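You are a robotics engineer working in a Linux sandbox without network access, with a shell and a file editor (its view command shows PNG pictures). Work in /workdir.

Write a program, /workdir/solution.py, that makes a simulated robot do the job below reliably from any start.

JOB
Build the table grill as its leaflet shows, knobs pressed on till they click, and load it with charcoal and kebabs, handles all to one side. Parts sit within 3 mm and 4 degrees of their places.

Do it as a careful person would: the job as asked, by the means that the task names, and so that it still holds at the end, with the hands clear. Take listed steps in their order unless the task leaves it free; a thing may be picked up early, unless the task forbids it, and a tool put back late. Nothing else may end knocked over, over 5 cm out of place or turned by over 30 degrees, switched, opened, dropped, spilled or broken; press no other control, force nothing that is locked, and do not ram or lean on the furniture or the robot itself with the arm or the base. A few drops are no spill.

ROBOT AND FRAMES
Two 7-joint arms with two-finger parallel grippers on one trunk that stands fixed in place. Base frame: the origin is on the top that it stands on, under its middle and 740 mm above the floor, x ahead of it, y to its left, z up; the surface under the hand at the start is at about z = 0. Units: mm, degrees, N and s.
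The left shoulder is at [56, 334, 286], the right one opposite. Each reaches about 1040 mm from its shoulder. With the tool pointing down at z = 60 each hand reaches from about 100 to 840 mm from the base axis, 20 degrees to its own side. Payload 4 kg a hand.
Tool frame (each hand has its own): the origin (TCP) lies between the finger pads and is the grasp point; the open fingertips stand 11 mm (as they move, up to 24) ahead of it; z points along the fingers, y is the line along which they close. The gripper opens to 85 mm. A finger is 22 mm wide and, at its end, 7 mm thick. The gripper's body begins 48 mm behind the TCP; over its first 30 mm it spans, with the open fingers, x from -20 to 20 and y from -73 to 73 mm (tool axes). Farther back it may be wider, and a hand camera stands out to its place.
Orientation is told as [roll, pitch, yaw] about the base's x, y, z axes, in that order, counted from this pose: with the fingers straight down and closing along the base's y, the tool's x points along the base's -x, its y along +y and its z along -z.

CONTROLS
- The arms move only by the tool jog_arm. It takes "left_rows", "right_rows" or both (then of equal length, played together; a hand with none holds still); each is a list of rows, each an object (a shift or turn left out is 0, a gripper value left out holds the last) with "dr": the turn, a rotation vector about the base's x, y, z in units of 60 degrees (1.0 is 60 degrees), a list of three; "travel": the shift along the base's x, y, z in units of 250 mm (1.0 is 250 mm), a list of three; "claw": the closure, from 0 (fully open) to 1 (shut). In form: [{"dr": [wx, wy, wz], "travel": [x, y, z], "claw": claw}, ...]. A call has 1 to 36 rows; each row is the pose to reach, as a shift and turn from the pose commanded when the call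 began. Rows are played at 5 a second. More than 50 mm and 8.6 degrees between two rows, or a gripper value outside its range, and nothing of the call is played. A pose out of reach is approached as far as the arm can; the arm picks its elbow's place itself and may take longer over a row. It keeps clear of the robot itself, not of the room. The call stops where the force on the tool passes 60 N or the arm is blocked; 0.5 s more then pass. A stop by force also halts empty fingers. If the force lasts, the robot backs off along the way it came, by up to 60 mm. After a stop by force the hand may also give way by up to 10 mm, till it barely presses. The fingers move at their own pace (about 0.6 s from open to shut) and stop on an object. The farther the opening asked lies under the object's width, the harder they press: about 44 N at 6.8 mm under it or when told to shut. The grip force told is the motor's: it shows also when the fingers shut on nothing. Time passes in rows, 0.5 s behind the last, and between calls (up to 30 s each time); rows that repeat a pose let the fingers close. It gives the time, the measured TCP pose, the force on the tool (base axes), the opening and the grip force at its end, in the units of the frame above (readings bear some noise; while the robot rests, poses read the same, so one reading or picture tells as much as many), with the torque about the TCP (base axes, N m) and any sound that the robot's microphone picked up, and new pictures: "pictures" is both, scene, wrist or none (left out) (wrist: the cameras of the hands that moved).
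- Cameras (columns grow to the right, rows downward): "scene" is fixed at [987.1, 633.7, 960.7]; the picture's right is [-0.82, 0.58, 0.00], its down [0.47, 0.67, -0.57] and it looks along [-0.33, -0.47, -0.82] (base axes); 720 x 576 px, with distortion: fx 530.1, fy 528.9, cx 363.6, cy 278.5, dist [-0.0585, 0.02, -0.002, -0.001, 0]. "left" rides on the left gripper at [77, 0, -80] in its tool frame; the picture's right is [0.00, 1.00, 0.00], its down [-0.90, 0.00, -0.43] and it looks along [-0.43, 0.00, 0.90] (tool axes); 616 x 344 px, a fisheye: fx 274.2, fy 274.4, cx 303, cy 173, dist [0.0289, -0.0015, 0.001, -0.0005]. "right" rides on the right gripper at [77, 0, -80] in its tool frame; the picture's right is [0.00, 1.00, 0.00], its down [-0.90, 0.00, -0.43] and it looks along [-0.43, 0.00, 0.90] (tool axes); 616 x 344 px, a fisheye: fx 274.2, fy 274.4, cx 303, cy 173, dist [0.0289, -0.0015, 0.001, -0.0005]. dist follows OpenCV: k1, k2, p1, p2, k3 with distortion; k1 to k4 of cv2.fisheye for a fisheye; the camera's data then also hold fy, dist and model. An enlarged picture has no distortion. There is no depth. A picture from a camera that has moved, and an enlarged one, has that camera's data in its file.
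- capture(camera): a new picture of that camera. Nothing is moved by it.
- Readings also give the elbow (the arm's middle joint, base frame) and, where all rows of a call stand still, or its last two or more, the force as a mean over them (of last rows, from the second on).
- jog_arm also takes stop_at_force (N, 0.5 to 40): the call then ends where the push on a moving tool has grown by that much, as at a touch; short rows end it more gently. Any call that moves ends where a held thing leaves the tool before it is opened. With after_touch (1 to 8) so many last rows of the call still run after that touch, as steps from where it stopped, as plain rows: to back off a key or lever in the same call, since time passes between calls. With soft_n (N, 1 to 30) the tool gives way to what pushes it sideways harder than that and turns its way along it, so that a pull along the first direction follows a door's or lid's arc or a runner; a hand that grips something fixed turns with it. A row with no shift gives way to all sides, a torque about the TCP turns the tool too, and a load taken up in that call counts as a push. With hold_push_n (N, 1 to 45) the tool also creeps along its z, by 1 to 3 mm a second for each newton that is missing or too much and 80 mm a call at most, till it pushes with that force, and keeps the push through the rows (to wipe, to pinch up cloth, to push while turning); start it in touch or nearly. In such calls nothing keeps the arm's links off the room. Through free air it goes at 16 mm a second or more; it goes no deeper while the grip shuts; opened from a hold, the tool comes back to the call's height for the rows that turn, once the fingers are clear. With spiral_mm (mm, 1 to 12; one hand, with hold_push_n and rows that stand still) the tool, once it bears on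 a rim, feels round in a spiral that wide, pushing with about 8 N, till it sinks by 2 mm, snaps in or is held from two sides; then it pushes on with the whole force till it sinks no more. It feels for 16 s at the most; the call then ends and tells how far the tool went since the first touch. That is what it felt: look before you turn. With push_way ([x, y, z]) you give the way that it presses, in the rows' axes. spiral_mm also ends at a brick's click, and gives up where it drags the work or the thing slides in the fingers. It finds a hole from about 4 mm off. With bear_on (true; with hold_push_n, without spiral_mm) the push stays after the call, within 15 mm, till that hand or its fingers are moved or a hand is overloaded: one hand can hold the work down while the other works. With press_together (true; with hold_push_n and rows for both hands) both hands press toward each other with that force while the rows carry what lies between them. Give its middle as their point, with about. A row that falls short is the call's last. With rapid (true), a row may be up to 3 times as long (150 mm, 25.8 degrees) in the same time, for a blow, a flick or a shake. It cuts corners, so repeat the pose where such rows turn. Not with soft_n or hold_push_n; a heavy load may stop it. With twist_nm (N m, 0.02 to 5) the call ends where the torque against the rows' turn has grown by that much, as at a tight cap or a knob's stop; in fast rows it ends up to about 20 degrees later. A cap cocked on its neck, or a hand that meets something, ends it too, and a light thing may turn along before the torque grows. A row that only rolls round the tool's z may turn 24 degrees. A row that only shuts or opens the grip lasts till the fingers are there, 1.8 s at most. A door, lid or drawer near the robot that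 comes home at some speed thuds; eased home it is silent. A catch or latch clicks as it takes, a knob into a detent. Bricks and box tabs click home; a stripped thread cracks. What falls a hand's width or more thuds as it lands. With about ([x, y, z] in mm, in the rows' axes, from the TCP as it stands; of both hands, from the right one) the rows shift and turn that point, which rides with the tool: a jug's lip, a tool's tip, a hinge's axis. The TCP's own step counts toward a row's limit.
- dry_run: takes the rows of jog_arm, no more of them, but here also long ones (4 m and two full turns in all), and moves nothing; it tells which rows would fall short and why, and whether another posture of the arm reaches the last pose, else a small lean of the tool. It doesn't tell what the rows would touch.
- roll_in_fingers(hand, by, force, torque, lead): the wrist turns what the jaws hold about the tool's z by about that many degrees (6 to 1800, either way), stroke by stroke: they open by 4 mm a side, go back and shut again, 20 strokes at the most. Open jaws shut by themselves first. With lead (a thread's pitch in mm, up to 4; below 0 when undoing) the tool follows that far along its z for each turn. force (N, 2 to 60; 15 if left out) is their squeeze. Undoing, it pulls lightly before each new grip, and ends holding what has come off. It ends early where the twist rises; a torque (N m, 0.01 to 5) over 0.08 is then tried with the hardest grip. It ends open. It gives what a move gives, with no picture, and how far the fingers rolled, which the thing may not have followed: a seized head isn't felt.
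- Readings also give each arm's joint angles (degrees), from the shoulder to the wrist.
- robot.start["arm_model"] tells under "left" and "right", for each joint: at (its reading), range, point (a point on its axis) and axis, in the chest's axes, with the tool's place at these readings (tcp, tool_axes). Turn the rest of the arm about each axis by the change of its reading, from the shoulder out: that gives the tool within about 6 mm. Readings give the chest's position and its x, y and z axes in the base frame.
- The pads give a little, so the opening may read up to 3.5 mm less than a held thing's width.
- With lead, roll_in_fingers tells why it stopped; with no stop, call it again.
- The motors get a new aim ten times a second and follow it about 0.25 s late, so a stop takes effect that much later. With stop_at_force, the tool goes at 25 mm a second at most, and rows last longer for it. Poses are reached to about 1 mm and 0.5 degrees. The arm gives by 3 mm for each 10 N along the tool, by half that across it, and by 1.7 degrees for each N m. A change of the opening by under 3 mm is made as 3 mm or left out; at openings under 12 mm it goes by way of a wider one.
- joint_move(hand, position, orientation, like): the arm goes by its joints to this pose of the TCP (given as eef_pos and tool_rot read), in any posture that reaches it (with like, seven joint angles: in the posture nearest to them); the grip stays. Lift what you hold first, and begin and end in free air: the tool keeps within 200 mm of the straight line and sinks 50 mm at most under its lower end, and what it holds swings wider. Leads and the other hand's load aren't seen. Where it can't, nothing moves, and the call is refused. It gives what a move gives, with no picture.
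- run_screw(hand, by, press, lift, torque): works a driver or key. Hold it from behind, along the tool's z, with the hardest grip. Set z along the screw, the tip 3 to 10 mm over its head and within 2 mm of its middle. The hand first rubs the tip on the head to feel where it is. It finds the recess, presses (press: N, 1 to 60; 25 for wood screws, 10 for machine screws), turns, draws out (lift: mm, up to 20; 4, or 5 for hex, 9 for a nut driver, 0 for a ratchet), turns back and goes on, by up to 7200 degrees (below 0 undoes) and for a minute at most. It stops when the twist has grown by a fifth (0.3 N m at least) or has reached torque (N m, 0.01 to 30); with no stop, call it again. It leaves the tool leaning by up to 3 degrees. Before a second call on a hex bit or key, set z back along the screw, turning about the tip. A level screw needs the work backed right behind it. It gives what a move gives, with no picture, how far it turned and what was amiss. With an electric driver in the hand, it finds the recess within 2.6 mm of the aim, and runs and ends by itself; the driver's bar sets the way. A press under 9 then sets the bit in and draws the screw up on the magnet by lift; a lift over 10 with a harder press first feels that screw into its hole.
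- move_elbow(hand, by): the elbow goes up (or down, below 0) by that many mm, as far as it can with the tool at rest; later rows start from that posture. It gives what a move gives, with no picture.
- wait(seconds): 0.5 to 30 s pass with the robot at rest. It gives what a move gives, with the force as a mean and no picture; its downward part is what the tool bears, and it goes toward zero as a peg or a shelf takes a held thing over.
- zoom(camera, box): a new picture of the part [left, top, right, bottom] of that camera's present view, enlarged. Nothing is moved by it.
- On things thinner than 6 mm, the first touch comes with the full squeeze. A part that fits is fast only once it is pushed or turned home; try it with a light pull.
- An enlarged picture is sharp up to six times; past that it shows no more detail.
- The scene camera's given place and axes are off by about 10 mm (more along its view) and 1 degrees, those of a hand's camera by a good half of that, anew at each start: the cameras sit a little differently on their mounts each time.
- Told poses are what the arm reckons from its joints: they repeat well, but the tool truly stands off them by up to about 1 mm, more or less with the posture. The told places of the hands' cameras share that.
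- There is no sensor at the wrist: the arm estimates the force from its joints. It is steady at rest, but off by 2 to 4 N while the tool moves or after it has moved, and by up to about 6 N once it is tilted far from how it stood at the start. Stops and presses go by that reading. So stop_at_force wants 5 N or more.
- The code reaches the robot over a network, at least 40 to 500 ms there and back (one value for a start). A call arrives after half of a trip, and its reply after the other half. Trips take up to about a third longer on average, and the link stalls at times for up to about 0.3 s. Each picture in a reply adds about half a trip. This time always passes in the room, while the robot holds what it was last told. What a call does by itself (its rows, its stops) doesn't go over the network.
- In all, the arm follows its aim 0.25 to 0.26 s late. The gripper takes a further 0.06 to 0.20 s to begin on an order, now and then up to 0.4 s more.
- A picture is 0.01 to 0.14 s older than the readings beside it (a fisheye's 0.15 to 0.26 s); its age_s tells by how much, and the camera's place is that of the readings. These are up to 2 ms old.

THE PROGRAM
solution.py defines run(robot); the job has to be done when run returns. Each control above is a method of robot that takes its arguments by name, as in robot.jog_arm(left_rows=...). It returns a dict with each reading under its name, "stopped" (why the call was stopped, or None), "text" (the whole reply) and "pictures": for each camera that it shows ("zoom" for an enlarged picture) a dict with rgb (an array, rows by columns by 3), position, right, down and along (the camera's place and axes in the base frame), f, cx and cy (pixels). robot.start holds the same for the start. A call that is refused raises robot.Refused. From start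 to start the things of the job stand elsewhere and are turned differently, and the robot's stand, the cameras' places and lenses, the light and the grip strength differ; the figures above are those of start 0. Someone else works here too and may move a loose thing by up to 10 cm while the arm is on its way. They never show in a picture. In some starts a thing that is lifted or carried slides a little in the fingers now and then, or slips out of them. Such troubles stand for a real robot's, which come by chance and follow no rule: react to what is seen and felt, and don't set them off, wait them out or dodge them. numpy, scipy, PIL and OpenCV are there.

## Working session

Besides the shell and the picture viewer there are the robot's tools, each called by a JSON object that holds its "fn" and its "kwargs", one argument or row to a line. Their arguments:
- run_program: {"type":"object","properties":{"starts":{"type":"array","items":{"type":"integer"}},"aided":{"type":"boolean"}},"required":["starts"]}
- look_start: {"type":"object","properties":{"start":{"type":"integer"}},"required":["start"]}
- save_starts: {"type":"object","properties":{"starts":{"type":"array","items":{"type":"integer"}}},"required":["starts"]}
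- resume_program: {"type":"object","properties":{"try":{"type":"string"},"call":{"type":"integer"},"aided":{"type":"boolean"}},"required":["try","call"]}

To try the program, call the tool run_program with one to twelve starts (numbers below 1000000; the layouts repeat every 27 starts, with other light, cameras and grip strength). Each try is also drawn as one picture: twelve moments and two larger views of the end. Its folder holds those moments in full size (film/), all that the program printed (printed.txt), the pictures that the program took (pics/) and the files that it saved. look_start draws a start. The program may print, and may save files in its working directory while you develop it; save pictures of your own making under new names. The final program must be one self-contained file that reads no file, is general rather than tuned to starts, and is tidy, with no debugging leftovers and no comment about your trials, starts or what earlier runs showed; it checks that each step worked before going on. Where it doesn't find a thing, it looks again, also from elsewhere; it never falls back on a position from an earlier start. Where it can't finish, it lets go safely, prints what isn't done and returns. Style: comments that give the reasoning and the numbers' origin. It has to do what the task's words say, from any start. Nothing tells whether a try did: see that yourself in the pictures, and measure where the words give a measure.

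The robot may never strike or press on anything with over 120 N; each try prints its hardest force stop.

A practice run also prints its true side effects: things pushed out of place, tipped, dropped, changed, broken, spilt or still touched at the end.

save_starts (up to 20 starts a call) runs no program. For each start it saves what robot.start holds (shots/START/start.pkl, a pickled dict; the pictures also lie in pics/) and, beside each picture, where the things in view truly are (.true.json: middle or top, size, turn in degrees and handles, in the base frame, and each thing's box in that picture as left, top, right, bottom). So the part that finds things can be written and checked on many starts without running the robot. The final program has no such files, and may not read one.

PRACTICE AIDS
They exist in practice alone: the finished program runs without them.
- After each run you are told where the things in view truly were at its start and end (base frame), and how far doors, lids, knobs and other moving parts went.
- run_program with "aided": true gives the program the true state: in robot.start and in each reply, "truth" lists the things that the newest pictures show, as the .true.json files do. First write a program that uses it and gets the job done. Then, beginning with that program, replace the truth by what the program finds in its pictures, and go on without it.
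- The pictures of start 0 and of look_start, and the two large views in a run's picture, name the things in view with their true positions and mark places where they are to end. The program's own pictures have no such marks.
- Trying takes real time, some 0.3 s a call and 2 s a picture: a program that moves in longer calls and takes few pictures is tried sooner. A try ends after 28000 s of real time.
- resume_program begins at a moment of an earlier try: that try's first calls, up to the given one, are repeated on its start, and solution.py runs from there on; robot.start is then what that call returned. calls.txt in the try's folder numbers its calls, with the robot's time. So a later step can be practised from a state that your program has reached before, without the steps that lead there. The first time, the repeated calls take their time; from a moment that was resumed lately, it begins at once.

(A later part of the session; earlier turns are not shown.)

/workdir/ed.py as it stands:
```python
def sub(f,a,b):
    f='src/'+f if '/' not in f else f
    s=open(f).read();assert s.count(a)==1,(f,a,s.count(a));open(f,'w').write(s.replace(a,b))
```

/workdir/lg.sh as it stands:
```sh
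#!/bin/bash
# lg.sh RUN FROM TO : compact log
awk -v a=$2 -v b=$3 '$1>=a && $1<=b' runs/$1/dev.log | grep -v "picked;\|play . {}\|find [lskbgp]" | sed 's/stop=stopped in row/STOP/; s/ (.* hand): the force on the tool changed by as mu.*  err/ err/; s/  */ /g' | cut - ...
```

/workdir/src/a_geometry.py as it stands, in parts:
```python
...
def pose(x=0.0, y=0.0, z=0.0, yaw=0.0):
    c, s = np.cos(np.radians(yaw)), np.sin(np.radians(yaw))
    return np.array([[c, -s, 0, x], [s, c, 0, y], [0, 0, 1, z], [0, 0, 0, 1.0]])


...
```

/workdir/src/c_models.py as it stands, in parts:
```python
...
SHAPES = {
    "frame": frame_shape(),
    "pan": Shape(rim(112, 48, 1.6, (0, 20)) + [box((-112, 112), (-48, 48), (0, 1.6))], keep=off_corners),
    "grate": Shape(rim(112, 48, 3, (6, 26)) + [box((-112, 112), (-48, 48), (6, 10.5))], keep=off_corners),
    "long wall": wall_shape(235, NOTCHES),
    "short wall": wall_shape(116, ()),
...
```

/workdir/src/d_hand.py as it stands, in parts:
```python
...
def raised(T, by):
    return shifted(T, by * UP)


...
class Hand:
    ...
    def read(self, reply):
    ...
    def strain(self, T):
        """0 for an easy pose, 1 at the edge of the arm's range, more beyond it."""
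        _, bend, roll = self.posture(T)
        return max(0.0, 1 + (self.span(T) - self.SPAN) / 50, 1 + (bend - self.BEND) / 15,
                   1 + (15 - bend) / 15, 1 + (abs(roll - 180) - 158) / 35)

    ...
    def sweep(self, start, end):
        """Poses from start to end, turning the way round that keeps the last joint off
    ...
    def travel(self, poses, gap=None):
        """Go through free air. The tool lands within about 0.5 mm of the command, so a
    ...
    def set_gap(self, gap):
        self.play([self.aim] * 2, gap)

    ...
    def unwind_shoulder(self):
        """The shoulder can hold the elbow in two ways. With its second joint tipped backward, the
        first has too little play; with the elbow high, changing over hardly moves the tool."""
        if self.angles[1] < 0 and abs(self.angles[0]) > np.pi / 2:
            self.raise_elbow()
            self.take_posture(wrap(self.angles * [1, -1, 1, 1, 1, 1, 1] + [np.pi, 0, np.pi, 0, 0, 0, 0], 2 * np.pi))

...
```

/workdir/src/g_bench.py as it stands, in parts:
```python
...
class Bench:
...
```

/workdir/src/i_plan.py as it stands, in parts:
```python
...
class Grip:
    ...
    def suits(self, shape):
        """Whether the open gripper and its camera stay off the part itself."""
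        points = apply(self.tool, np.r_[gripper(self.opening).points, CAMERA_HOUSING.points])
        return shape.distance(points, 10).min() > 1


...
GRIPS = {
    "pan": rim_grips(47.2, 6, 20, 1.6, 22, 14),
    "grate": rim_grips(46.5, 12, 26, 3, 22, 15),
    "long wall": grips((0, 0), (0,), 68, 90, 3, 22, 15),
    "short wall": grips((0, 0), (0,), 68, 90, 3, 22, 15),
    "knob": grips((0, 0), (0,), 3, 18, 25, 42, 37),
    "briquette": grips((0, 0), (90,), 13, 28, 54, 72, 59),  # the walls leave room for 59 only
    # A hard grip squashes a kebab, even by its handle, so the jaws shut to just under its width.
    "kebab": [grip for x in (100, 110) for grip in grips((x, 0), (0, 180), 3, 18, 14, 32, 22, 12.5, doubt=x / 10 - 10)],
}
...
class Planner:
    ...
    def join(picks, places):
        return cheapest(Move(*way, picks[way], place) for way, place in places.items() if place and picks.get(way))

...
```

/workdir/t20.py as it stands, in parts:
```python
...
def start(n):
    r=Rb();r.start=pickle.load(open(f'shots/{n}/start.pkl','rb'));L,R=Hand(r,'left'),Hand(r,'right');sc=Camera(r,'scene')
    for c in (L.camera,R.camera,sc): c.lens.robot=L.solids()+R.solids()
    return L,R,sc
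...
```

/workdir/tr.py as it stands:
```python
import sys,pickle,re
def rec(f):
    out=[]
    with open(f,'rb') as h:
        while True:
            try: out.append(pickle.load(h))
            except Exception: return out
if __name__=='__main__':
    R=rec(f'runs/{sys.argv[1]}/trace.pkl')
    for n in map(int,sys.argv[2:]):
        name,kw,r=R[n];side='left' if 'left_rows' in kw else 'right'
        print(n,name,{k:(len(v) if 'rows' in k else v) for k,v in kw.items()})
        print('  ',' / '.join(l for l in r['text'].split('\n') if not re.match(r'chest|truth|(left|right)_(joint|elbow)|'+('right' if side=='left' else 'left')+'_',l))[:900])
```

```bash
cd /workdir && python - <<'E'
from tr import rec
import numpy as np
for run in ['018_start7','018_start13','018_start15','018_start16','018_start17']:
    R=rec(f'runs/{run}/trace.pkl')
    print(run)
    o=[]
    for n,(name,kw,r) in enumerate(R):
        for side in ('left','right'):
            rows=kw.get(side+'_rows')
            if rows and 'claw' in rows[-1]:
                ask=85*(1-rows[-1]['claw'])
                if r[side+'_grasp_force']<3 and ask<84: o.append((side[0],round(ask),round(r[side+'_finger_gap']-ask,1)))
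    import collections
    d=collections.defaultdict(list)
    for s,a,e in o: d[s,a].append(e)
    print({k:v[:4] for k,v in sorted(d.items())})
E
```

```text
018_start7
{('l', 13): [-0.2, 0.4, 0.4, 0.4], ('l', 15): [-0.3], ('l', 22): [0.8], ('l', 32): [-0.5, 0.4, -0.5, -0.5], ('l', 37): [0.5, 0.2, 0.2], ('l', 42): [0.0, 0.3, 0.3, -0.3], ('l', 45): [0.3, 0.3], ('l', 50): [0.1, -0.5], ('l', 59): [-0.2, -0.2, -0.2, -0.2], ('l', 72): [0.3, 0.0, 0.0, 0.0], ('r', 14): [0.1], ('r', 15): [-0.3, -0.3, -0.3, -0.3], ('r', 22): [-0.1, -0.1, -0.1, -0.1], ('r', 37): [0.2], ('r', 42): [0.3], ('r', 45): [0.3], ('r', 50): [0.4], ('r', 59): [-0.2], ('r', 72): [0.0]}
018_start13
{('l', 15): [-0.2], ('l', 22): [0.2], ('l', 32): [-0.4, -0.4, 0.4, 0.0], ('l', 37): [0.1, -0.3], ('l', 42): [0.1, 0.5], ('l', 45): [0.2, 0.2, 0.6], ('l', 50): [-0.5, -0.5, -0.5], ('l', 59): [-0.1, -0.1, -0.1, -0.1], ('l', 72): [0.2, 0.9, 0.2, 0.2], ('r', 14): [0.0], ('r', 15): [-0.2, -0.2, -0.2, -0.2], ('r', 22): [0.2, -0.2, -0.2, -0.2], ('r', 32): [0.0, -0.4, 0.4], ('r', 37): [0.1, -0.3], ('r', 42): [0.1, -0.3]}
018_start15
{('l', 15): [-0.3], ('l', 22): [-0.3, 0.0], ('l', 32): [-0.2, 0.5, 0.5, -0.5], ('l', 37): [0.1, -0.2, 0.4], ('l', 42): [0.0, 0.0, 0.3], ('l', 59): [-0.2, -0.2, -0.2, -0.2], ('l', 72): [0.1, 0.1, 0.1, 0.1], ('r', 14): [0.0], ('r', 15): [-0.3, -0.3, -0.3, -0.3], ('r', 22): [0.4, 0.4, 0.0, 0.0], ('r', 32): [0.5], ('r', 37): [0.4], ('r', 42): [0.0], ('r', 59): [-0.2], ('r', 72): [0.4]}
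018_start16
{('l', 15): [-0.2], ('l', 22): [-0.4, -0.1], ('l', 32): [0.0, 0.5, -0.4, -0.4], ('l', 37): [-0.3, 0.2, 0.2], ('l', 42): [0.0, 0.3, 0.3], ('l', 45): [0.2, 0.2], ('l', 50): [0.0, 0.0], ('l', 59): [-0.2, -0.2, -0.2, -0.2], ('l', 72): [0.1, 0.1, 0.4, 0.1], ('r', 14): [-0.1], ('r', 15): [-0.2, -0.2, -0.2, -0.2], ('r', 22): [0.4, -0.1, -0.1, -0.1], ('r', 37): [-0.3], ('r', 42): [0.0]}
018_start17
{('l', 13): [0.3, 0.3, 0.3, 0.3], ('l', 15): [-0.2], ('l', 22): [-0.4], ('l', 32): [-0.4, -0.4, 0.5, -0.4], ('l', 37): [0.2, 0.2, 0.2, 0.2], ('l', 42): [0.4, -0.4, 0.4, 0.4], ('l', 45): [0.2, 0.2, -0.2], ('l', 50): [-0.4, -0.4, -0.4], ('l', 59): [-0.1, -0.1, -0.1, -0.1], ('l', 72): [0.4, 0.8, 0.0, 0.0], ('r', 14): [0.0], ('r', 15): [-0.2, -0.2, -0.2, -0.2], ('r', 22): [0.4, 0.4, 0.4, 0.4]}
```

```bash
cd /workdir && python - <<'E'
from tr import rec
R=rec('runs/018_start7/trace.pkl')
for t in R[0][2]['truth']: print(t)
E
grep "find kebab" runs/018_start7/dev.log | head -1; cat build.py; cat ed.py; ls dev; tail -5 runs/018_start13/printed.txt
```

```text
{'name': 'black grill frame', 'centre': [554.0, 63.0, 60.0], 'size': [274.0, 154.0, 120.0], 'yaw': 90.0, 'tilt': 0, 'foot_top_z': [0.0, 120.0]}
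{'name': 'steel ash pan', 'centre': [752.0, -245.0, 10.0], 'size': [224.0, 96.0, 20.0], 'yaw': 104.0, 'tilt': 0, 'foot_top_z': [0.0, 20.0]}
{'name': 'iron coal grate', 'centre': [403.0, 387.0, 13.0], 'size': [224.0, 96.0, 26.0], 'yaw': 11.0, 'tilt': 0, 'foot_top_z': [0.0, 26.0]}
{'name': 'long grill wall', 'centre': [547.0, -252.0, 55.0], 'size': [235.0, 3.0, 90.0], 'yaw': 84.0, 'tilt': 0, 'foot_top_z': [10.0, 100.0]}
{'name': 'short grill wall', 'centre': [630.0, -261.0, 55.0], 'size': [116.0, 3.0, 90.0], 'yaw': 84.0, 'tilt': 0, 'foot_top_z': [10.0, 100.0]}
{'name': 'long grill wall', 'centre': [505.0, -248.0, 55.0], 'size': [235.0, 3.0, 90.0], 'yaw': 84.0, 'tilt': 0, 'foot_top_z': [10.0, 100.0]}
{'name': 'short grill wall', 'centre': [589.0, -257.0, 55.0], 'size': [116.0, 3.0, 90.0], 'yaw': 84.0, 'tilt': 0, 'foot_top_z': [10.0, 100.0]}
{'name': 'charcoal briquette', 'centre': [679.0, -11.0, 14.0], 'size': [33.0, 54.0, 29.0], 'yaw': -120.0, 'tilt': 0, 'foot_top_z': [0.0, 29.0]}
{'name': 'charcoal briquette', 'centre': [776.0, 5.0, 14.0], 'size': [33.0, 54.0, 29.0], 'yaw': 108.0, 'tilt': 0, 'foot_top_z': [0.0, 29.0]}
{'name': 'charcoal briquette', 'centre': [800.0, 103.0, 14.0], 'size': [33.0, 54.0, 29.0], 'yaw': 76.0, 'tilt': 0, 'foot_top_z': [0.0, 29.0]}
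{'name': 'charcoal briquette', 'centre': [684.0, 87.0, 14.0], 'size': [33.0, 54.0, 29.0], 'yaw': -109.0, 'tilt': 0, 'foot_top_z': [0.0, 29.0]}
{'name': 'charcoal briquette', 'centre': [734.0, 160.0, 14.0], 'size': [33.0, 54.0, 29.0], 'yaw': 97.0, 'tilt': 0, 'foot_top_z': [0.0, 29.0]}
{'name': 'seekh kebab', 'centre': [691.0, 328.0, 16.0], 'size': [24.0, 214.0, 24.0], 'yaw': 84.0, 'tilt': 0, 'foot_top_z': [4.0, 28.0]}
{'name': 'seekh kebab', 'centre': [697.0, 384.0, 16.0], 'size': [24.0, 214.0, 24.0], 'yaw': 84.0, 'tilt': 0, 'foot_top_z': [4.0, 28.0]}
{'name': 'seekh kebab', 'centre': [702.0, 440.0, 16.0], 'size': [24.0, 214.0, 24.0], 'yaw': 84.0, 'tilt': 0, 'foot_top_z': [4.0, 28.0]}
{'name': 'seekh kebab', 'centre': [708.0, 495.0, 16.0], 'size': [24.0, 214.0, 24.0], 'yaw': 84.0, 'tilt': 0, 'foot_top_z': [4.0, 28.0]}
 52 find kebab +0.56/0.92[673.3 330.5 4.0 -6.0] +0.55/0.93[685.3 442.0 4.0 -5.8] +0.56/0.91[690.8 497.5 4.0 -5.8] +0.56/0.88[679.4 386.2 4.0 -5.9] 0.56/0.68
import sys,glob
parts=sorted(glob.glob('src/*.py'))
if len(sys.argv)>1 and sys.argv[1]=='--only': 
    parts=[p for p in parts if p[4] in sys.argv[2]]; extra=sys.argv[3:]
else: extra=sys.argv[1:]
open('solution.py','w').write(''.join(open(p).read() for p in parts)+''.join('\n\n'+open(p).read() for p in extra))
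def sub(f,a,b):
    f='src/'+f if '/' not in f else f
    s=open(f).read();assert s.count(a)==1,(f,a,s.count(a));open(f,'w').write(s.replace(a,b))
layout13.pkl
layout15.pkl
layout19.pkl
layout22.pkl
layout23.pkl
layout24.pkl
layout26.pkl
layout3.pkl
layout7.pkl
layout8.pkl
log.py
trace.py
x1.py
x2.py
Trouble: a kebab isn't where it was
Trouble: a kebab has moved from between the fingers
Trouble: the fingers missed a kebab
Not done: ['kebab']
real 1987 s, cpu 146 s, 457 calls
```

```bash
cd /workdir && cat > dev/x3.py <<'E'
def run(robot):
    b=Bench(robot)
    for h in b.hands: h.unwind_shoulder()
    h=b.hands[0]
    ks=[t for t in robot.start['truth'] if 'kebab' in t['name']]
    for t,(pre,ask) in zip(ks,[(17,11.5),(17,10.5),(None,11.5),(None,10.0)]):
        best=None
        for yaw in (t['yaw']-90,):
            T=pose(*t['centre'][:2],4,yaw)@pose(-19.5)
            for g in GRIPS['kebab']:
                s=h.strain(T@g.tool)+g.cost*.1
                if g.suits(SHAPES['kebab']) and (best is None or s<best[0]): best=(s,T@g.tool)
        at=best[1]
        h.travel([raised(h.aim,max(0,200-h.aim[2,3]))]);h.travel(h.sweep(h.aim,raised(at,150)),32)
        h.travel([at])
        if pre: h.set_gap(pre)
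        o=[]
        def note(tag): o.append('%s %.1f/%.0f%s'%(tag,h.gap,h.squeeze,' STOP' if h.stopped else ''))
        h.set_gap(ask);note('shut')
        for _ in range(2): h.read(robot.wait(seconds=0.5));note('w')
        h.travel([raised(at,80)]);note('up')
        h.read(robot.wait(seconds=3));note('w')
        h.travel([raised(at,80)@pose(yaw=40),raised(at,80)]);note('swung')
        r=robot.capture(camera='scene');k=min((q for q in r['truth'] if 'kebab' in q['name']),key=lambda q:np.hypot(*(np.array(q['centre'][:2])-t['centre'][:2])))
        h.travel([at]);h.set_gap(25)
        print(pre,ask,' '.join(o),k['centre'],k['tilt'],k['size'])
    h.travel([raised(h.aim,150)])
E
python build.py dev/x3.py
```

```text
(no output)
```

{"fn": "run_program", "kwargs": {
  "starts": [7,11,13,16],
  "aided": true
}}

```text
start 7: the program ran to its end; ended at 82 s after 51 calls; force stops 0; side effects: none; picture: runs/019_start7/film.png
truly, at the start (base frame, mm): black grill frame middle [554.0, 63.0, 60.0], turned 90.0 degrees; steel ash pan middle [752.0, -245.0, 10.0], turned 104.0 degrees; iron coal grate middle [403.0, 387.0, 13.0], turned 11.0 degrees; long grill wall middle [547.0, -252.0, 55.0], turned 84.0 degrees; short grill wall middle [630.0, -261.0, 55.0], turned 84.0 degrees; long grill wall middle [505.0, -248.0, 55.0], turned 84.0 degrees; short grill wall middle [589.0, -257.0, 55.0], turned 84.0 degrees; charcoal briquette middle [679.0, -11.0, 14.0], turned -120.0 degrees; charcoal briquette middle [776.0, 5.0, 14.0], turned 108.0 degrees; charcoal briquette middle [800.0, 103.0, 14.0], turned 76.0 degrees; charcoal briquette middle [684.0, 87.0, 14.0], turned -109.0 degrees; charcoal briquette middle [734.0, 160.0, 14.0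], turned 97.0 degrees; seekh kebab middle [691.0, 328.0, 16.0], turned 84.0 degrees; seekh kebab middle [697.0, 384.0, 16.0], turned 84.0 degrees; seekh kebab middle [702.0, 440.0, 16.0], turned 84.0 degrees; seekh kebab middle [708.0, 495.0, 16.0], turned 84.0 degrees
truly, at the end (base frame, mm): black grill frame middle [554.0, 63.0, 60.0], turned 90.0 degrees; steel ash pan middle [752.0, -245.0, 10.0], turned 104.0 degrees; iron coal grate middle [403.0, 387.0, 13.0], turned 11.0 degrees; long grill wall middle [547.0, -252.0, 55.0], turned 84.0 degrees; short grill wall middle [630.0, -261.0, 55.0], turned 84.0 degrees; long grill wall middle [505.0, -248.0, 55.0], turned 84.0 degrees; short grill wall middle [589.0, -257.0, 55.0], turned 84.0 degrees; charcoal briquette middle [679.0, -11.0, 14.0], turned -120.0 degrees; charcoal briquette middle [776.0, 5.0, 14.0], turned 108.0 degrees; charcoal briquette middle [800.0, 103.0, 14.0], turned 76.0 degrees; charcoal briquette middle [684.0, 87.0, 14.0], turned -109.0 degrees; charcoal briquette middle [734.0, 160.0, 14.0], turned 97.0 degrees; seekh kebab middle [691.0, 327.0, 16.0], turned 84.0 degrees; seekh kebab middle [696.0, 384.0, 16.0], turned 84.0 degrees; seekh kebab middle [704.0, 428.0, 16.0], turned 83.0 degrees; seekh kebab middle [719.0, 516.0, 20.0], turned 42.0 degrees
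17 11.5 shut 13.5/7 w 13.5/8 w 13.5/7 up 13.5/7 w 13.5/7 swung 13.5/7 [691.0, 328.0, 82.0] 9 [24.0, 214.0, 24.0]
17 10.5 shut 13.2/10 w 13.2/10 w 13.2/10 up 13.2/10 w 13.2/10 swung 13.2/10 [697.0, 384.0, 96.0] 0 [24.0, 214.0, 24.0]
None 11.5 shut 13.5/5 w 13.5/5 w 13.5/6 up 13.5/6 w 13.5/5 swung 13.5/9 [709.0, 439.0, 56.0] 28 [24.0, 214.0, 24.0]
None 10.0 shut 9.6/0 w 9.6/0 w 9.6/0 up 9.6/0 w 9.6/0 swung 9.6/0 [720.0, 519.0, 20.0] 42 [24.0, 214.0, 24.0]

start 11: the program ran to its end; ended at 92 s after 51 calls; force stops 0; side effects: none; picture: runs/019_start11/film.png
truly, at the start (base frame, mm): black grill frame middle [554.0, 97.0, 60.0], turned 87.0 degrees; steel ash pan middle [750.0, -291.0, 10.0], turned 90.0 degrees; iron coal grate middle [481.0, 385.0, 13.0], turned 94.0 degrees; long grill wall middle [553.0, -235.0, 55.0], turned 93.0 degrees; short grill wall middle [637.0, -230.0, 55.0], turned 93.0 degrees; long grill wall middle [511.0, -238.0, 55.0], turned 93.0 degrees; short grill wall middle [595.0, -233.0, 55.0], turned 93.0 degrees; charcoal briquette middle [688.0, -98.0, 14.0], turned -131.0 degrees; charcoal briquette middle [769.0, -24.0, 14.0], turned 78.0 degrees; charcoal briquette middle [779.0, 47.0, 14.0], turned 85.0 degrees; charcoal briquette middle [753.0, 122.0, 14.0], turned 98.0 degrees; charcoal briquette middle [743.0, 207.0, 14.0], turned 173.0 degrees; seekh kebab middle [676.0, 302.0, 16.0], turned 89.0 degrees; seekh kebab middle [676.0, 358.0, 16.0], turned 89.0 degrees; seekh kebab middle [677.0, 414.0, 16.0], turned 89.0 degrees; seekh kebab middle [678.0, 470.0, 16.0], turned 89.0 degrees
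truly, at the end (base frame, mm): black grill frame middle [554.0, 97.0, 60.0], turned 87.0 degrees; steel ash pan middle [750.0, -291.0, 10.0], turned 90.0 degrees; iron coal grate middle [481.0, 385.0, 13.0], turned 94.0 degrees; long grill wall middle [553.0, -235.0, 55.0], turned 93.0 degrees; short grill wall middle [637.0, -230.0, 55.0], turned 93.0 degrees; long grill wall middle [511.0, -238.0, 55.0], turned 93.0 degrees; short grill wall middle [595.0, -233.0, 55.0], turned 93.0 degrees; charcoal briquette middle [688.0, -98.0, 14.0], turned -131.0 degrees; charcoal briquette middle [769.0, -24.0, 14.0], turned 78.0 degrees; charcoal briquette middle [779.0, 47.0, 14.0], turned 85.0 degrees; charcoal briquette middle [753.0, 122.0, 14.0], turned 98.0 degrees; charcoal briquette middle [743.0, 207.0, 14.0], turned 173.0 degrees; seekh kebab middle [676.0, 303.0, 16.0], turned 89.0 degrees; seekh kebab middle [676.0, 359.0, 16.0], turned 89.0 degrees; seekh kebab middle [677.0, 415.0, 16.0], turned 89.0 degrees; seekh kebab middle [678.0, 472.0, 16.0], turned 89.0 degrees
17 11.5 shut 13.6/6 w 13.6/6 w 13.6/7 up 13.6/6 w 13.6/6 swung 13.6/6 [675.0, 303.0, 91.0] 4 [24.0, 214.0, 24.0]
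17 10.5 shut 13.6/11 w 13.6/11 w 13.6/11 up 13.6/10 w 13.6/11 swung 13.3/11 [677.0, 359.0, 96.0] 0 [24.0, 214.0, 24.0]
None 11.5 shut 13.6/10 w 13.6/10 w 13.6/10 up 13.6/10 w 13.6/10 swung 13.6/10 [677.0, 415.0, 97.0] 0 [24.0, 214.0, 24.0]
None 10.0 shut 13.3/12 w 13.3/12 w 13.3/12 up 13.3/13 w 13.3/12 swung 13.3/12 [678.0, 472.0, 97.0] 0 [24.0, 214.0, 24.0]

start 13: the program ran to its end; ended at 95 s after 51 calls; force stops 0; side effects: none; picture: runs/019_start13/film.png
truly, at the start (base frame, mm): black grill frame middle [534.0, 80.0, 60.0], turned 96.0 degrees; steel ash pan middle [727.0, -232.0, 10.0], turned 101.0 degrees; iron coal grate middle [443.0, 372.0, 13.0], turned 81.0 degrees; long grill wall middle [487.0, -251.0, 55.0], turned 112.0 degrees; short grill wall middle [565.0, -219.0, 55.0], turned 112.0 degrees; long grill wall middle [448.0, -267.0, 55.0], turned 112.0 degrees; short grill wall middle [526.0, -235.0, 55.0], turned 112.0 degrees; charcoal briquette middle [797.0, -3.0, 14.0], turned 98.0 degrees; charcoal briquette middle [720.0, 7.0, 14.0], turned 76.0 degrees; charcoal briquette middle [820.0, 210.0, 14.0], turned -169.0 degrees; charcoal briquette middle [776.0, 88.0, 14.0], turned 77.0 degrees; charcoal briquette middle [744.0, 163.0, 14.0], turned -80.0 degrees; seekh kebab middle [685.0, 296.0, 16.0], turned 90.0 degrees; seekh kebab middle [685.0, 352.0, 16.0], turned 90.0 degrees; seekh kebab middle [685.0, 408.0, 16.0], turned 90.0 degrees; seekh kebab middle [685.0, 464.0, 16.0], turned 90.0 degrees
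truly, at the end (base frame, mm): black grill frame middle [534.0, 80.0, 60.0], turned 96.0 degrees; steel ash pan middle [727.0, -232.0, 10.0], turned 101.0 degrees; iron coal grate middle [443.0, 372.0, 13.0], turned 81.0 degrees; long grill wall middle [487.0, -251.0, 55.0], turned 112.0 degrees; short grill wall middle [565.0, -219.0, 55.0], turned 112.0 degrees; long grill wall middle [448.0, -267.0, 55.0], turned 112.0 degrees; short grill wall middle [526.0, -235.0, 55.0], turned 112.0 degrees; charcoal briquette middle [797.0, -3.0, 14.0], turned 98.0 degrees; charcoal briquette middle [720.0, 7.0, 14.0], turned 76.0 degrees; charcoal briquette middle [820.0, 210.0, 14.0], turned -169.0 degrees; charcoal briquette middle [776.0, 88.0, 14.0], turned 77.0 degrees; charcoal briquette middle [744.0, 163.0, 14.0], turned -80.0 degrees; seekh kebab middle [685.0, 295.0, 16.0], turned 90.0 degrees; seekh kebab middle [686.0, 352.0, 16.0], turned 90.0 degrees; seekh kebab middle [685.0, 408.0, 16.0], turned 90.0 degrees; seekh kebab middle [685.0, 465.0, 16.0], turned 90.0 degrees
17 11.5 shut 13.7/6 w 13.7/7 w 13.7/6 up 13.7/6 w 13.7/6 swung 13.7/6 [686.0, 296.0, 92.0] 3 [24.0, 214.0, 24.0]
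17 10.5 shut 13.3/11 w 13.3/11 w 13.3/11 up 13.3/11 w 13.3/11 swung 13.3/11 [685.0, 353.0, 96.0] 0 [24.0, 214.0, 24.0]
None 11.5 shut 13.7/9 w 13.7/9 w 13.7/9 up 13.7/9 w 13.7/9 swung 13.7/9 [685.0, 408.0, 97.0] 0 [24.0, 214.0, 24.0]
None 10.0 shut 13.3/12 w 13.3/12 w 13.3/12 up 13.3/12 w 13.3/12 swung 13.3/13 [685.0, 464.0, 97.0] 0 [24.0, 214.0, 24.0]

start 16: the program ran to its end; ended at 87 s after 51 calls; force stops 0; side effects: none; picture: runs/019_start16/film.png
truly, at the start (base frame, mm): black grill frame middle [551.0, 62.0, 60.0], turned 89.0 degrees; steel ash pan middle [693.0, -214.0, 10.0], turned 77.0 degrees; iron coal grate middle [463.0, 441.0, 13.0], turned -131.0 degrees; long grill wall middle [477.0, -216.0, 55.0], turned 91.0 degrees; short grill wall middle [561.0, -214.0, 55.0], turned 91.0 degrees; long grill wall middle [435.0, -217.0, 55.0], turned 91.0 degrees; short grill wall middle [519.0, -215.0, 55.0], turned 91.0 degrees; charcoal briquette middle [779.0, -48.0, 14.0], turned 109.0 degrees; charcoal briquette middle [678.0, 42.0, 14.0], turned -118.0 degrees; charcoal briquette middle [820.0, 83.0, 14.0], turned -176.0 degrees; charcoal briquette middle [793.0, 160.0, 14.0], turned 75.0 degrees; charcoal briquette middle [696.0, 136.0, 14.0], turned 147.0 degrees; seekh kebab middle [716.0, 337.0, 16.0], turned 92.0 degrees; seekh kebab middle [714.0, 393.0, 16.0], turned 92.0 degrees; seekh kebab middle [712.0, 449.0, 16.0], turned 92.0 degrees; seekh kebab middle [710.0, 505.0, 16.0], turned 92.0 degrees
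truly, at the end (base frame, mm): black grill frame middle [551.0, 62.0, 60.0], turned 89.0 degrees; steel ash pan middle [693.0, -214.0, 10.0], turned 77.0 degrees; iron coal grate middle [463.0, 441.0, 13.0], turned -131.0 degrees; long grill wall middle [477.0, -216.0, 55.0], turned 91.0 degrees; short grill wall middle [561.0, -214.0, 55.0], turned 91.0 degrees; long grill wall middle [435.0, -217.0, 55.0], turned 91.0 degrees; short grill wall middle [519.0, -215.0, 55.0], turned 91.0 degrees; charcoal briquette middle [779.0, -48.0, 14.0], turned 109.0 degrees; charcoal briquette middle [678.0, 42.0, 14.0], turned -118.0 degrees; charcoal briquette middle [820.0, 83.0, 14.0], turned -176.0 degrees; charcoal briquette middle [793.0, 160.0, 14.0], turned 75.0 degrees; charcoal briquette middle [696.0, 136.0, 14.0], turned 147.0 degrees; seekh kebab middle [717.0, 338.0, 16.0], turned 92.0 degrees; seekh kebab middle [714.0, 394.0, 16.0], turned 92.0 degrees; seekh kebab middle [712.0, 449.0, 16.0], turned 92.0 degrees; seekh kebab middle [710.0, 506.0, 16.0], turned 92.0 degrees
17 11.5 shut 13.6/6 w 13.6/6 w 13.6/6 up 13.6/6 w 13.6/6 swung 13.6/5 [722.0, 338.0, 62.0] 24 [24.0, 214.0, 24.0]
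17 10.5 shut 13.6/10 w 13.6/9 w 13.6/9 up 13.6/9 w 13.6/10 swung 13.6/9 [715.0, 394.0, 96.0] 0 [24.0, 214.0, 24.0]
None 11.5 shut 13.6/7 w 13.6/8 w 13.6/7 up 13.6/7 w 13.6/7 swung 13.6/7 [713.0, 450.0, 95.0] 1 [24.0, 214.0, 24.0]
None 10.0 shut 13.6/13 w 13.6/13 w 13.6/13 up 13.6/12 w 13.6/13 swung 13.6/12 [710.0, 506.0, 96.0] 0 [24.0, 214.0, 24.0]
```

```bash
cd /workdir && python - <<'E'
from ed import sub
sub('i_plan.py',"# A hard grip squashes a kebab, even by its handle, so the jaws shut to just under its width.","# From about 30 N on a kebab is squashed, even by its handle, and under 9 N it droops.\n    # The jaws press it with 3.5 N for each mm that the opening lies under its width.")
sub('i_plan.py',"32, 22, 12.5, doubt","32, 22, 8.5, doubt")
E
./lg.sh 018_start12 112 200 170
```

```text
115 measure SEATED [-0.9 -0.1 0.2 -0.1 0.3 0.0] TRUE [0.1 -1.0 0.0] (meas [0.7 0.0 0.2]) tilt 0 frame [0.4 0.0 0.5 0.0] 1.00/215 0.76/309 0.99/101 0.92/490 
115 PICK short wall right [600.2 -212.1 10.0 | -91.9 0.0] lean 30 w 3 cpu 39
117 locate 1.5 [-0.0 -1.0 0.5] 0.99/137 across 1.00
118 play r [9.0] err [-0.3 0.6 0.4] F [-1.0 -2.3 -0.3] M [2.5 -2.4 1.9] gap 22.0 G 0
119 locate 0.6 [0.2 -0.3 0.2] 0.97/142 across 0.94
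120 to [125.0 0.0 18.0 | -90.0 0.0]
121 ~ short grill wall [561.0 226.0 176.0 -179.0 0.0]
123 measure in hand [-2.1 0.1 1.1 -0.0 -0.2 -0.3] F [-0.4 -0.8 0.4] frame [-0.3 -0.6 -0.6 -0.0] 0.99/127 0.97/190 0.98/103 0.90/483 
124 ~ short grill wall [560.0 225.0 170.0 -179.0 0.0]
125 ~ short grill wall [560.0 226.0 63.0 -179.0 0.0]
125 play r [9.0] err [0.6 0.6 2.9] F [0.2 -1.2 5.2] M [2.3 2.7 2.4] gap 2.9 G 32
129 measure SEATED [-0.1 -4.3 -1.4 -0.5 0.0 -0.6] TRUE [0.0 0.8 0.0] (meas [-3.9 0.1 -1.4]) tilt 0 frame [0.8 -0.3 1.8 -0.0] 0.15/34 0.95/208 0.88/24 0.90/403 LOST
129 TROUBLE in check a short wall isn't in its place 0.15/34 0.95/208 0.88/24 0.90/403 0.90
149 PICK short wall right [639.0 -211.6 10.0 | -91.1 0.0] lean 30 w 3 cpu 48
151 locate 2.2 [1.6 1.4 -0.1] 0.98/142 across 0.97
152 play r [9.0] err [0.2 -0.5 0.0] F [-2.4 -1.8 0.0] M [2.8 -3.3 2.9] gap 22.9 G 0
153 locate 0.9 [0.9 0.1 -0.1] 0.99/142 across 0.97
154 to [125.0 0.0 18.0 | -90.0 0.0]
157 measure in hand [-0.7 0.0 -0.4 0.1 -0.3 -0.4] F [0.7 0.5 -0.4] frame [-0.7 1.2 -0.5 0.0] 1.00/125 0.81/188 0.96/102 0.84/481 
159 ~ short grill wall [561.0 226.0 153.0 -179.0 0.0]
159 play r [9.0] STOP 9 err [1.0 0.4 92.8] F [0.1 0.4 1.7] M [0.7 0.5 0.5] gap 2.9 G 31
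160 play r [9.0] STOP 5 err [0.9 0.7 92.8] F [0.7 0.3 2.0] M [1.2 1.0 0.2] gap 2.9 G 32
163 measure in hand [-0.0 0.0 -0.7 0.1 -0.2 0.1] F [-0.6 -1.0 0.9] frame [-0.3 -0.1 -0.5 0.0] 1.00/125 0.82/192 0.97/102 0.84/481 
165 ~ short grill wall [558.0 225.0 153.0 -179.0 0.0]
165 play r [9.0] STOP 10 err [-0.3 0.2 94.8] F [0.1 0.6 3.2] M [0.7 0.9 -0.7] gap 2.9 G 32
166 play r [9.0] STOP 5 err [-0.0 0.3 94.6] F [0.4 0.4 2.5] M [1.5 -0.1 -1.0] gap 2.9 G 31
169 ~ short grill wall [560.0 224.0 173.0 -179.0 1.0]
169 measure in hand [0.8 -0.2 1.8 0.2 0.3 0.1] F [0.0 -0.7 1.1] frame [0.6 -0.8 -0.4 -0.0] 0.98/127 0.94/188 0.98/102 0.84/483 
171 play r [9.0] STOP 10 err [-0.5 0.6 91.8] F [0.3 0.2 1.4] M [0.1 -2.0 1.0] gap 2.9 G 31
172 play r [9.0] STOP 5 err [-0.5 0.5 91.8] F [0.2 -1.1 2.0] M [2.2 -1.9 1.9] gap 2.9 G 31
175 measure in hand [0.5 0.2 0.2 -0.1 0.2 0.0] F [0.6 -1.1 -0.1] frame [0.3 0.2 -0.0 0.0] 0.98/126 0.94/191 0.98/102 0.84/482 
177 play r [9.0] STOP 10 err [0.5 -0.3 91.9] F [-0.5 -0.6 1.5] M [1.9 -2.5 1.2] gap 2.9 G 31
178 play r [9.0] STOP 5 err [0.2 0.7 91.7] F [-0.2 0.1 2.1] M [0.6 -1.5 0.9] gap 2.9 G 31
181 measure in hand [-0.9 -0.1 0.1 0.2 0.0 -0.0] F [0.4 0.0 0.0] frame [-0.2 -0.6 0.1 -0.0] 0.98/127 0.95/188 0.98/102 0.84/483 
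183 play r [9.0] STOP 10 err [0.7 -0.4 92.5] F [-0.3 -0.7 2.7] M [2.6 -1.1 1.8] gap 2.9 G 32
184 play r [9.0] STOP 5 err [-0.1 -0.4 92.2] F [0.5 -0.7 1.5] M [2.9 -1.1 1.7] gap 2.9 G 32
187 measure in hand [0.3 -0.1 0.1 0.1 0.1 0.1] F [-0.3 -0.5 -0.2] frame [-0.4 0.0 -0.1 -0.0] 0.98/129 0.87/188 0.98/103 0.84/483 
189 play r [9.0] STOP 9 err [0.6 0.2 91.7] F [-1.0 0.3 2.5] M [1.5 -2.1 1.3] gap 2.9 G 31
190 play r [9.0] STOP 5 err [0.1 0.3 91.8] F [-0.3 -0.2 1.9] M [2.9 -2.4 1.5] gap 2.9 G 32
190 TROUBLE in seat a short wall doesn't go into its place 0.98/129 0.87/188 0.98/103 0.84/483 0.86
190 aside [640.5 -214.1 10.0 | -91.3 0.0]
191 ~ short grill wall [638.0 -213.0 116.0 89.0 1.0]
192 play r [9.0] err [-0.0 -0.6 -0.4] F [-2.1 -2.1 0.1] M [3.3 -3.5 3.3] gap 2.9 G 32
```

View /workdir/runs/018_start12/film.png

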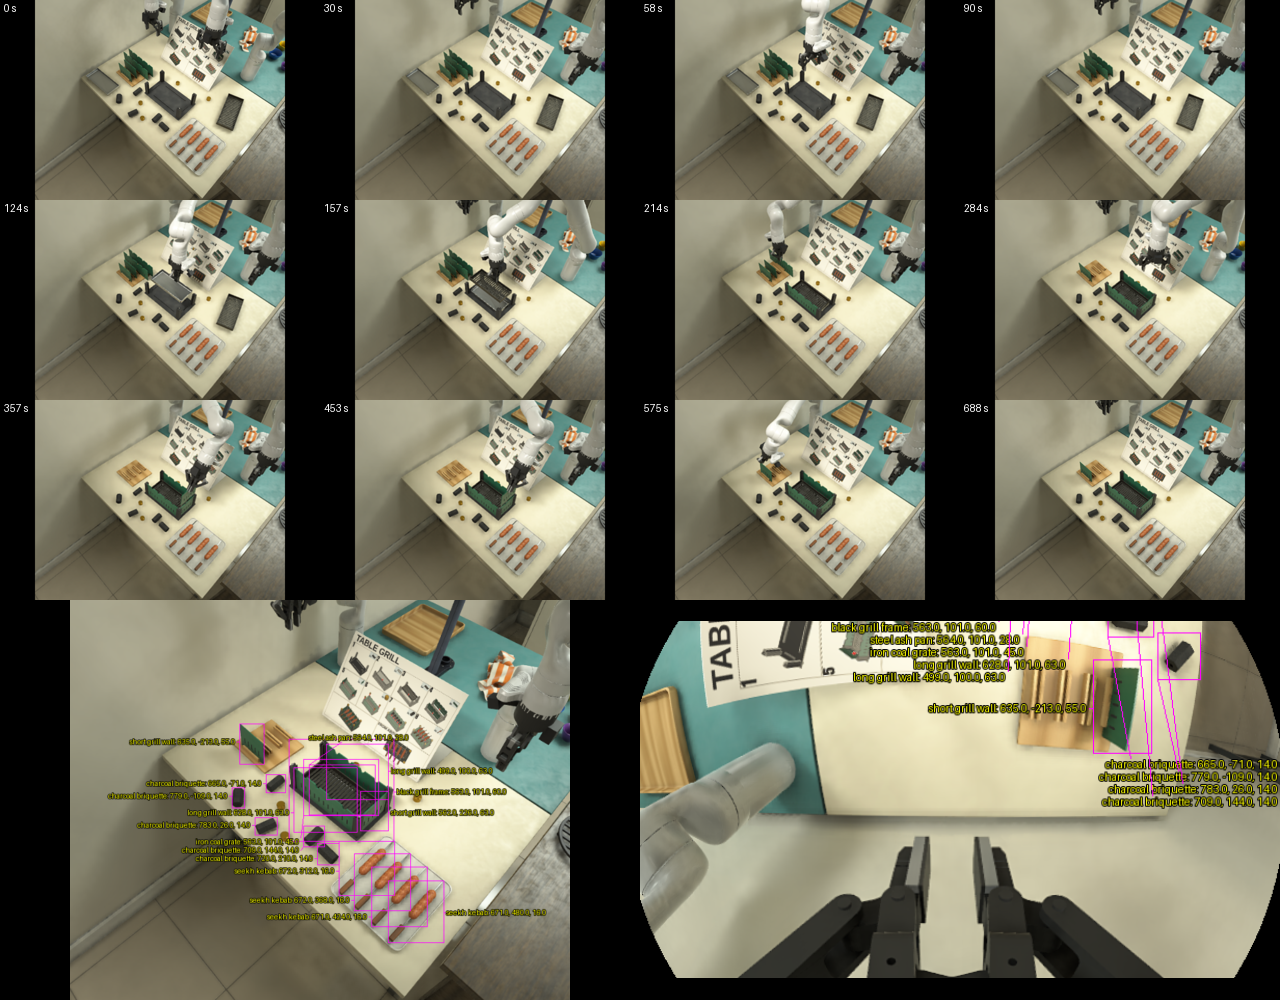

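```bash
cd /workdir && cat > t31.py <<'E'
from tr import rec
import sys,numpy as np
for run in sys.argv[1:]:
    R=rec(f'runs/{run}/trace.pkl')
    for n,(name,kw,r) in enumerate(R):
        if r.get('stopped') and 'left the tool' in str(r['stopped']):
            side='left' if 'left_rows' in kw else 'right'
            p=R[n-1][2]
            print(run,n,side,r['stopped'][:20],len(kw[side+'_rows']),'from',p[side+'_eef_pos'],'at',r[side+'_eef_pos'],'dt %.1f'%(r['t']-p['t']),'gap',p[side+'_finger_gap'],r[side+'_finger_gap'],'G',r[side+'_grasp_force'],r.get('heard'),[round(q['travel'][2]*250) for q in kw[side+'_rows'][:7]])
E
python t31.py 017_start8 018_start{8,14,15,17,18,19}; ./lg.sh 018_start18 50 135 150
```

```text
017_start8 112 left stopped in row 4 (le 15 from [496.1, -153.3, 102.5] at [495.8, -153.2, 242.6] dt 1.5 gap 2.8 0.0 G 32.5 None [47, 93, 140, 140, 140, 140, 140]
017_start8 254 right stopped in row 7 (ri 17 from [803.3, -137.7, 28.9] at [752.6, -118.2, 189.3] dt 2.7 gap 24.8 0.0 G 31.9 thud, thud, thud [40, 80, 120, 160, 160, 160, 160]
018_start8 104 right stopped in row 13 (r 27 from [457.5, -169.7, 102.9] at [475.1, -48.8, 242.9] dt 3.5 gap 2.8 0.0 G 32.3 None [47, 93, 140, 140, 140, 140, 140]
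018_start14 157 left stopped in row 5 (le 19 from [701.8, 125.7, 27.1] at [698.7, 128.2, 166.8] dt 1.9 gap 24.8 0.0 G 29.7 thud [47, 93, 140, 140, 140, 140, 140]
018_start14 182 left stopped in row 4 (le 15 from [416.9, -54.3, 26.9] at [416.6, -53.4, 168.0] dt 1.3 gap 24.8 0.0 G 29.0 None [47, 93, 140, 140, 140, 140, 140]
018_start15 72 left stopped in row 5 (le 15 from [505.3, 382.3, 36.5] at [506.3, 380.6, 157.2] dt 1.5 gap 2.8 0.0 G 24.0 None [40, 80, 120, 120, 121, 123, 124]
018_start15 345 right stopped in row 14 (r 20 from [693.8, -102.1, 31.9] at [516.6, 80.7, 172.1] dt 3.6 gap 13.6 11.5 G 0.1 None [47, 93, 140, 140, 140, 140, 140]
018_start17 58 right stopped in row 4 (ri 17 from [668.6, -238.5, 31.6] at [668.4, -238.6, 151.9] dt 1.5 gap 2.8 0.0 G 34.7 None [40, 80, 120, 120, 121, 122, 123]
018_start17 149 right stopped in row 4 (ri 36 from [601.5, -232.4, 103.3] at [601.1, -232.5, 242.6] dt 1.8 gap 2.8 0.0 G 34.7 None [47, 93, 140, 140, 140, 140, 140]
 50 calibrated [550.3 80.6 -1.8 | 89.9 0.0] ['[0.7 6.2 -3.6 0.0 0.2 -0.6]', '[-4.5 -1.4 -6.5 0.2 0.1 0.5]', '[-5.5 -1.9 5.6 0.5 0.1 0.5]']
 52 leaflet ['[376.7 109.6 0.0 | 1.9 0.0]']
 52 PICK pan right [728.2 -218.9 0.0 | 98.4 0.0] lean 0 w 1.6 cpu 32
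 54 locate 2.4 [-1.6 1.1 -0.2] 0.96/120 across 0.98
 55 play r [9.0] err [-0.3 -0.3 0.2] F [0.5 2.1 2.8] M [-2.2 3.0 0.7] gap 21.8 G 0
 56 locate 0.3 [-0.0 0.3 0.0] 0.95/101 across 1.00
 57 to [0.0 0.0 18.0 | 0.0 0.0]
 58 ~ steel ash pan [717.0 -220.0 10.0 98.0 0.0]
 58 TROUBLE in drive the right arm was stopped: stopped in row 4 (right hand): the held thing left the tool; the commanded pose is now the measured on
 78 PICK pan right [715.9 -219.5 0.0 | 97.6 0.0] lean 0 w 1.6 cpu 49
 80 locate 2.4 [-2.3 0.6 -0.0] 0.95/118 across 1.00
 81 play r [9.0] err [-0.1 -0.5 0.1] F [-0.3 2.1 2.1] M [-1.7 0.2 -0.4] gap 21.4 G 0
 82 locate 0.6 [-0.3 0.5 -0.0] 0.96/101 across 1.00
 83 to [0.0 0.0 18.0 | 0.0 0.0]
 84 TROUBLE in drive the right arm was stopped: stopped in row 6 (right hand): the held thing left the tool; the commanded pose is now the measured on
104 PICK pan right [714.1 -218.1 0.0 | 98.0 0.0] lean 0 w 1.6 cpu 68
106 posture [69.2 4.2 64.2 96.4 -3.7 81.9 85.5] -> [64.8 3.9 59.2 96.4 -3.3 81.8 84.7]
106 swing right [88.0 -339.2 706.1] -> [82.2 -302.8 705.0] fault 42 -> 0 tool [0.2 -0.3 0.5 0.0 0.1 0.1]
108 locate 4.0 [-3.1 -1.4 -0.3] 0.94/119 across 1.00
109 play r [9.0] err [0.0 0.1 0.3] F [0.7 2.4 1.4] M [-3.0 2.8 -0.5] gap 21.8 G 0
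110 locate 0.8 [-0.2 0.6 -0.1] 0.98/101 across 1.00
111 to [0.0 0.0 18.0 | 0.0 0.0]
112 ~ steel ash pan [550.0 82.0 140.0 90.0 1.0]
114 measure in hand [-0.0 -0.0 2.1 0.4 0.0 -0.1] F [0.4 1.2 -0.5] frame [-2.3 1.0 0.4 0.0] 0.99/103 0.94/255 1.00/126 0.90/600 
115 ~ steel ash pan [550.0 80.0 137.0 90.0 0.0]
116 ~ steel ash pan [550.0 81.0 29.0 90.0 0.0]
116 play r [9.0] err [0.6 0.6 1.4] F [-1.3 3.1 5.4] M [0.1 1.3 -0.4] gap 2.7 G 36
120 measure SEATED [0.0 0.0 -0.5 -0.1 -0.0 -0.2] TRUE [0.0 0.0 0.0] (meas [0.0 0.1 -0.5]) tilt 0 frame [0.1 -0.1 0.0 -0.0] 1.00/119 0.94/473 1.00/137 
120 PICK grate left [433.5 423.5 0.0 | -14.1 0.0] lean 0 w 3 cpu 71
123 locate 2.6 [-2.4 -0.2 -0.2] 0.99/168 across 0.98
124 play l [9.0] err [-0.6 -0.3 -0.1] F [1.0 -0.7 2.8] M [2.1 3.3 1.1] gap 21.8 G 0
125 locate 0.2 [0.0 0.0 -0.1] 1.00/118 across 1.00
126 to [0.0 0.0 32.0 | 0.0 0.0]
127 ~ iron coal grate [432.0 423.0 132.0 166.0 1.0]
128 posture [-5.4 24.0 20.0 107.9 -10.5 49.7 44.7] -> [-6.2 23.9 19.2 107.9 -10.3 49.6 44.6]
128 swing left [250.0 313.0 660.9] -> [230.9 353.8 670.1] fault 43 -> 0 tool [-0.7 -0.6 0.1 -0.1 0.1 -0.1]
129 ~ black grill frame [558.0 66.0 60.0 90.0 0.0]
129 ~ steel ash pan [558.0 67.0 28.0 89.0 0.0]
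129 ~ iron coal grate [549.0 77.0 137.0 -90.0 3.0]
131 TROUBLE in measure the frame isn't where it was 0.95/81 0.82/170 0.97/136 0.32/574 0.45
131 aside [431.1 423.9 0.0 | -14.3 0.0]
132 ~ black grill frame [473.0 241.0 60.0 74.0 0.0]
132 ~ steel ash pan [473.0 241.0 28.0 73.0 0.0]
132 ~ iron coal grate [432.0 419.0 102.0 165.0 39.0]
132 ~ seekh kebab [692.0 341.0 16.0 72.0 0.0]
132 ~ seekh kebab [710.0 394.0 16.0 72.0 0.0]
132 ~ seekh kebab [728.0 447.0 16.0 72.0 0.0]
132 ~ seekh kebab [746.0 500.0 16.0 72.0 0.0]
132 drive missed [0.5 -7.7 5.0]
133 ~ black grill frame [468.0 245.0 60.0 71.0 0.0]
133 ~ steel ash pan [469.0 245.0 28.0 71.0 0.0]
133 ~ iron coal grate [434.0 417.0 48.0 162.0 87.0]
133 play l [9.0] STOP 6 err [1.1 -6.7 57.6] F [0.1 -0.1 1.6] M [1.1 2.6 -1.0] gap 0.0 G 31
134 ~ iron coal grate [434.0 419.0 48.0 162.0 90.0]Traceback (most recent call last):
  File "/workdir/t31.py", line 9, in <module>
    print(run,n,side,r['stopped'][:20],len(kw[side+'_rows']),'from',p[side+'_eef_pos'],'at',r[side+'_eef_pos'],'dt %.1f'%(r['t']-p['t']),'gap',p[side+'_finger_gap'],r[side+'_finger_gap'],'G',r[side+'_grasp_force'],r.get('heard'),[round(q['travel'][2]*250) for q in kw[side+'_rows'][:7]])
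                                                                    ~^^^^^^^^^^^^^^^^^
KeyError: 'left_eef_pos'
```

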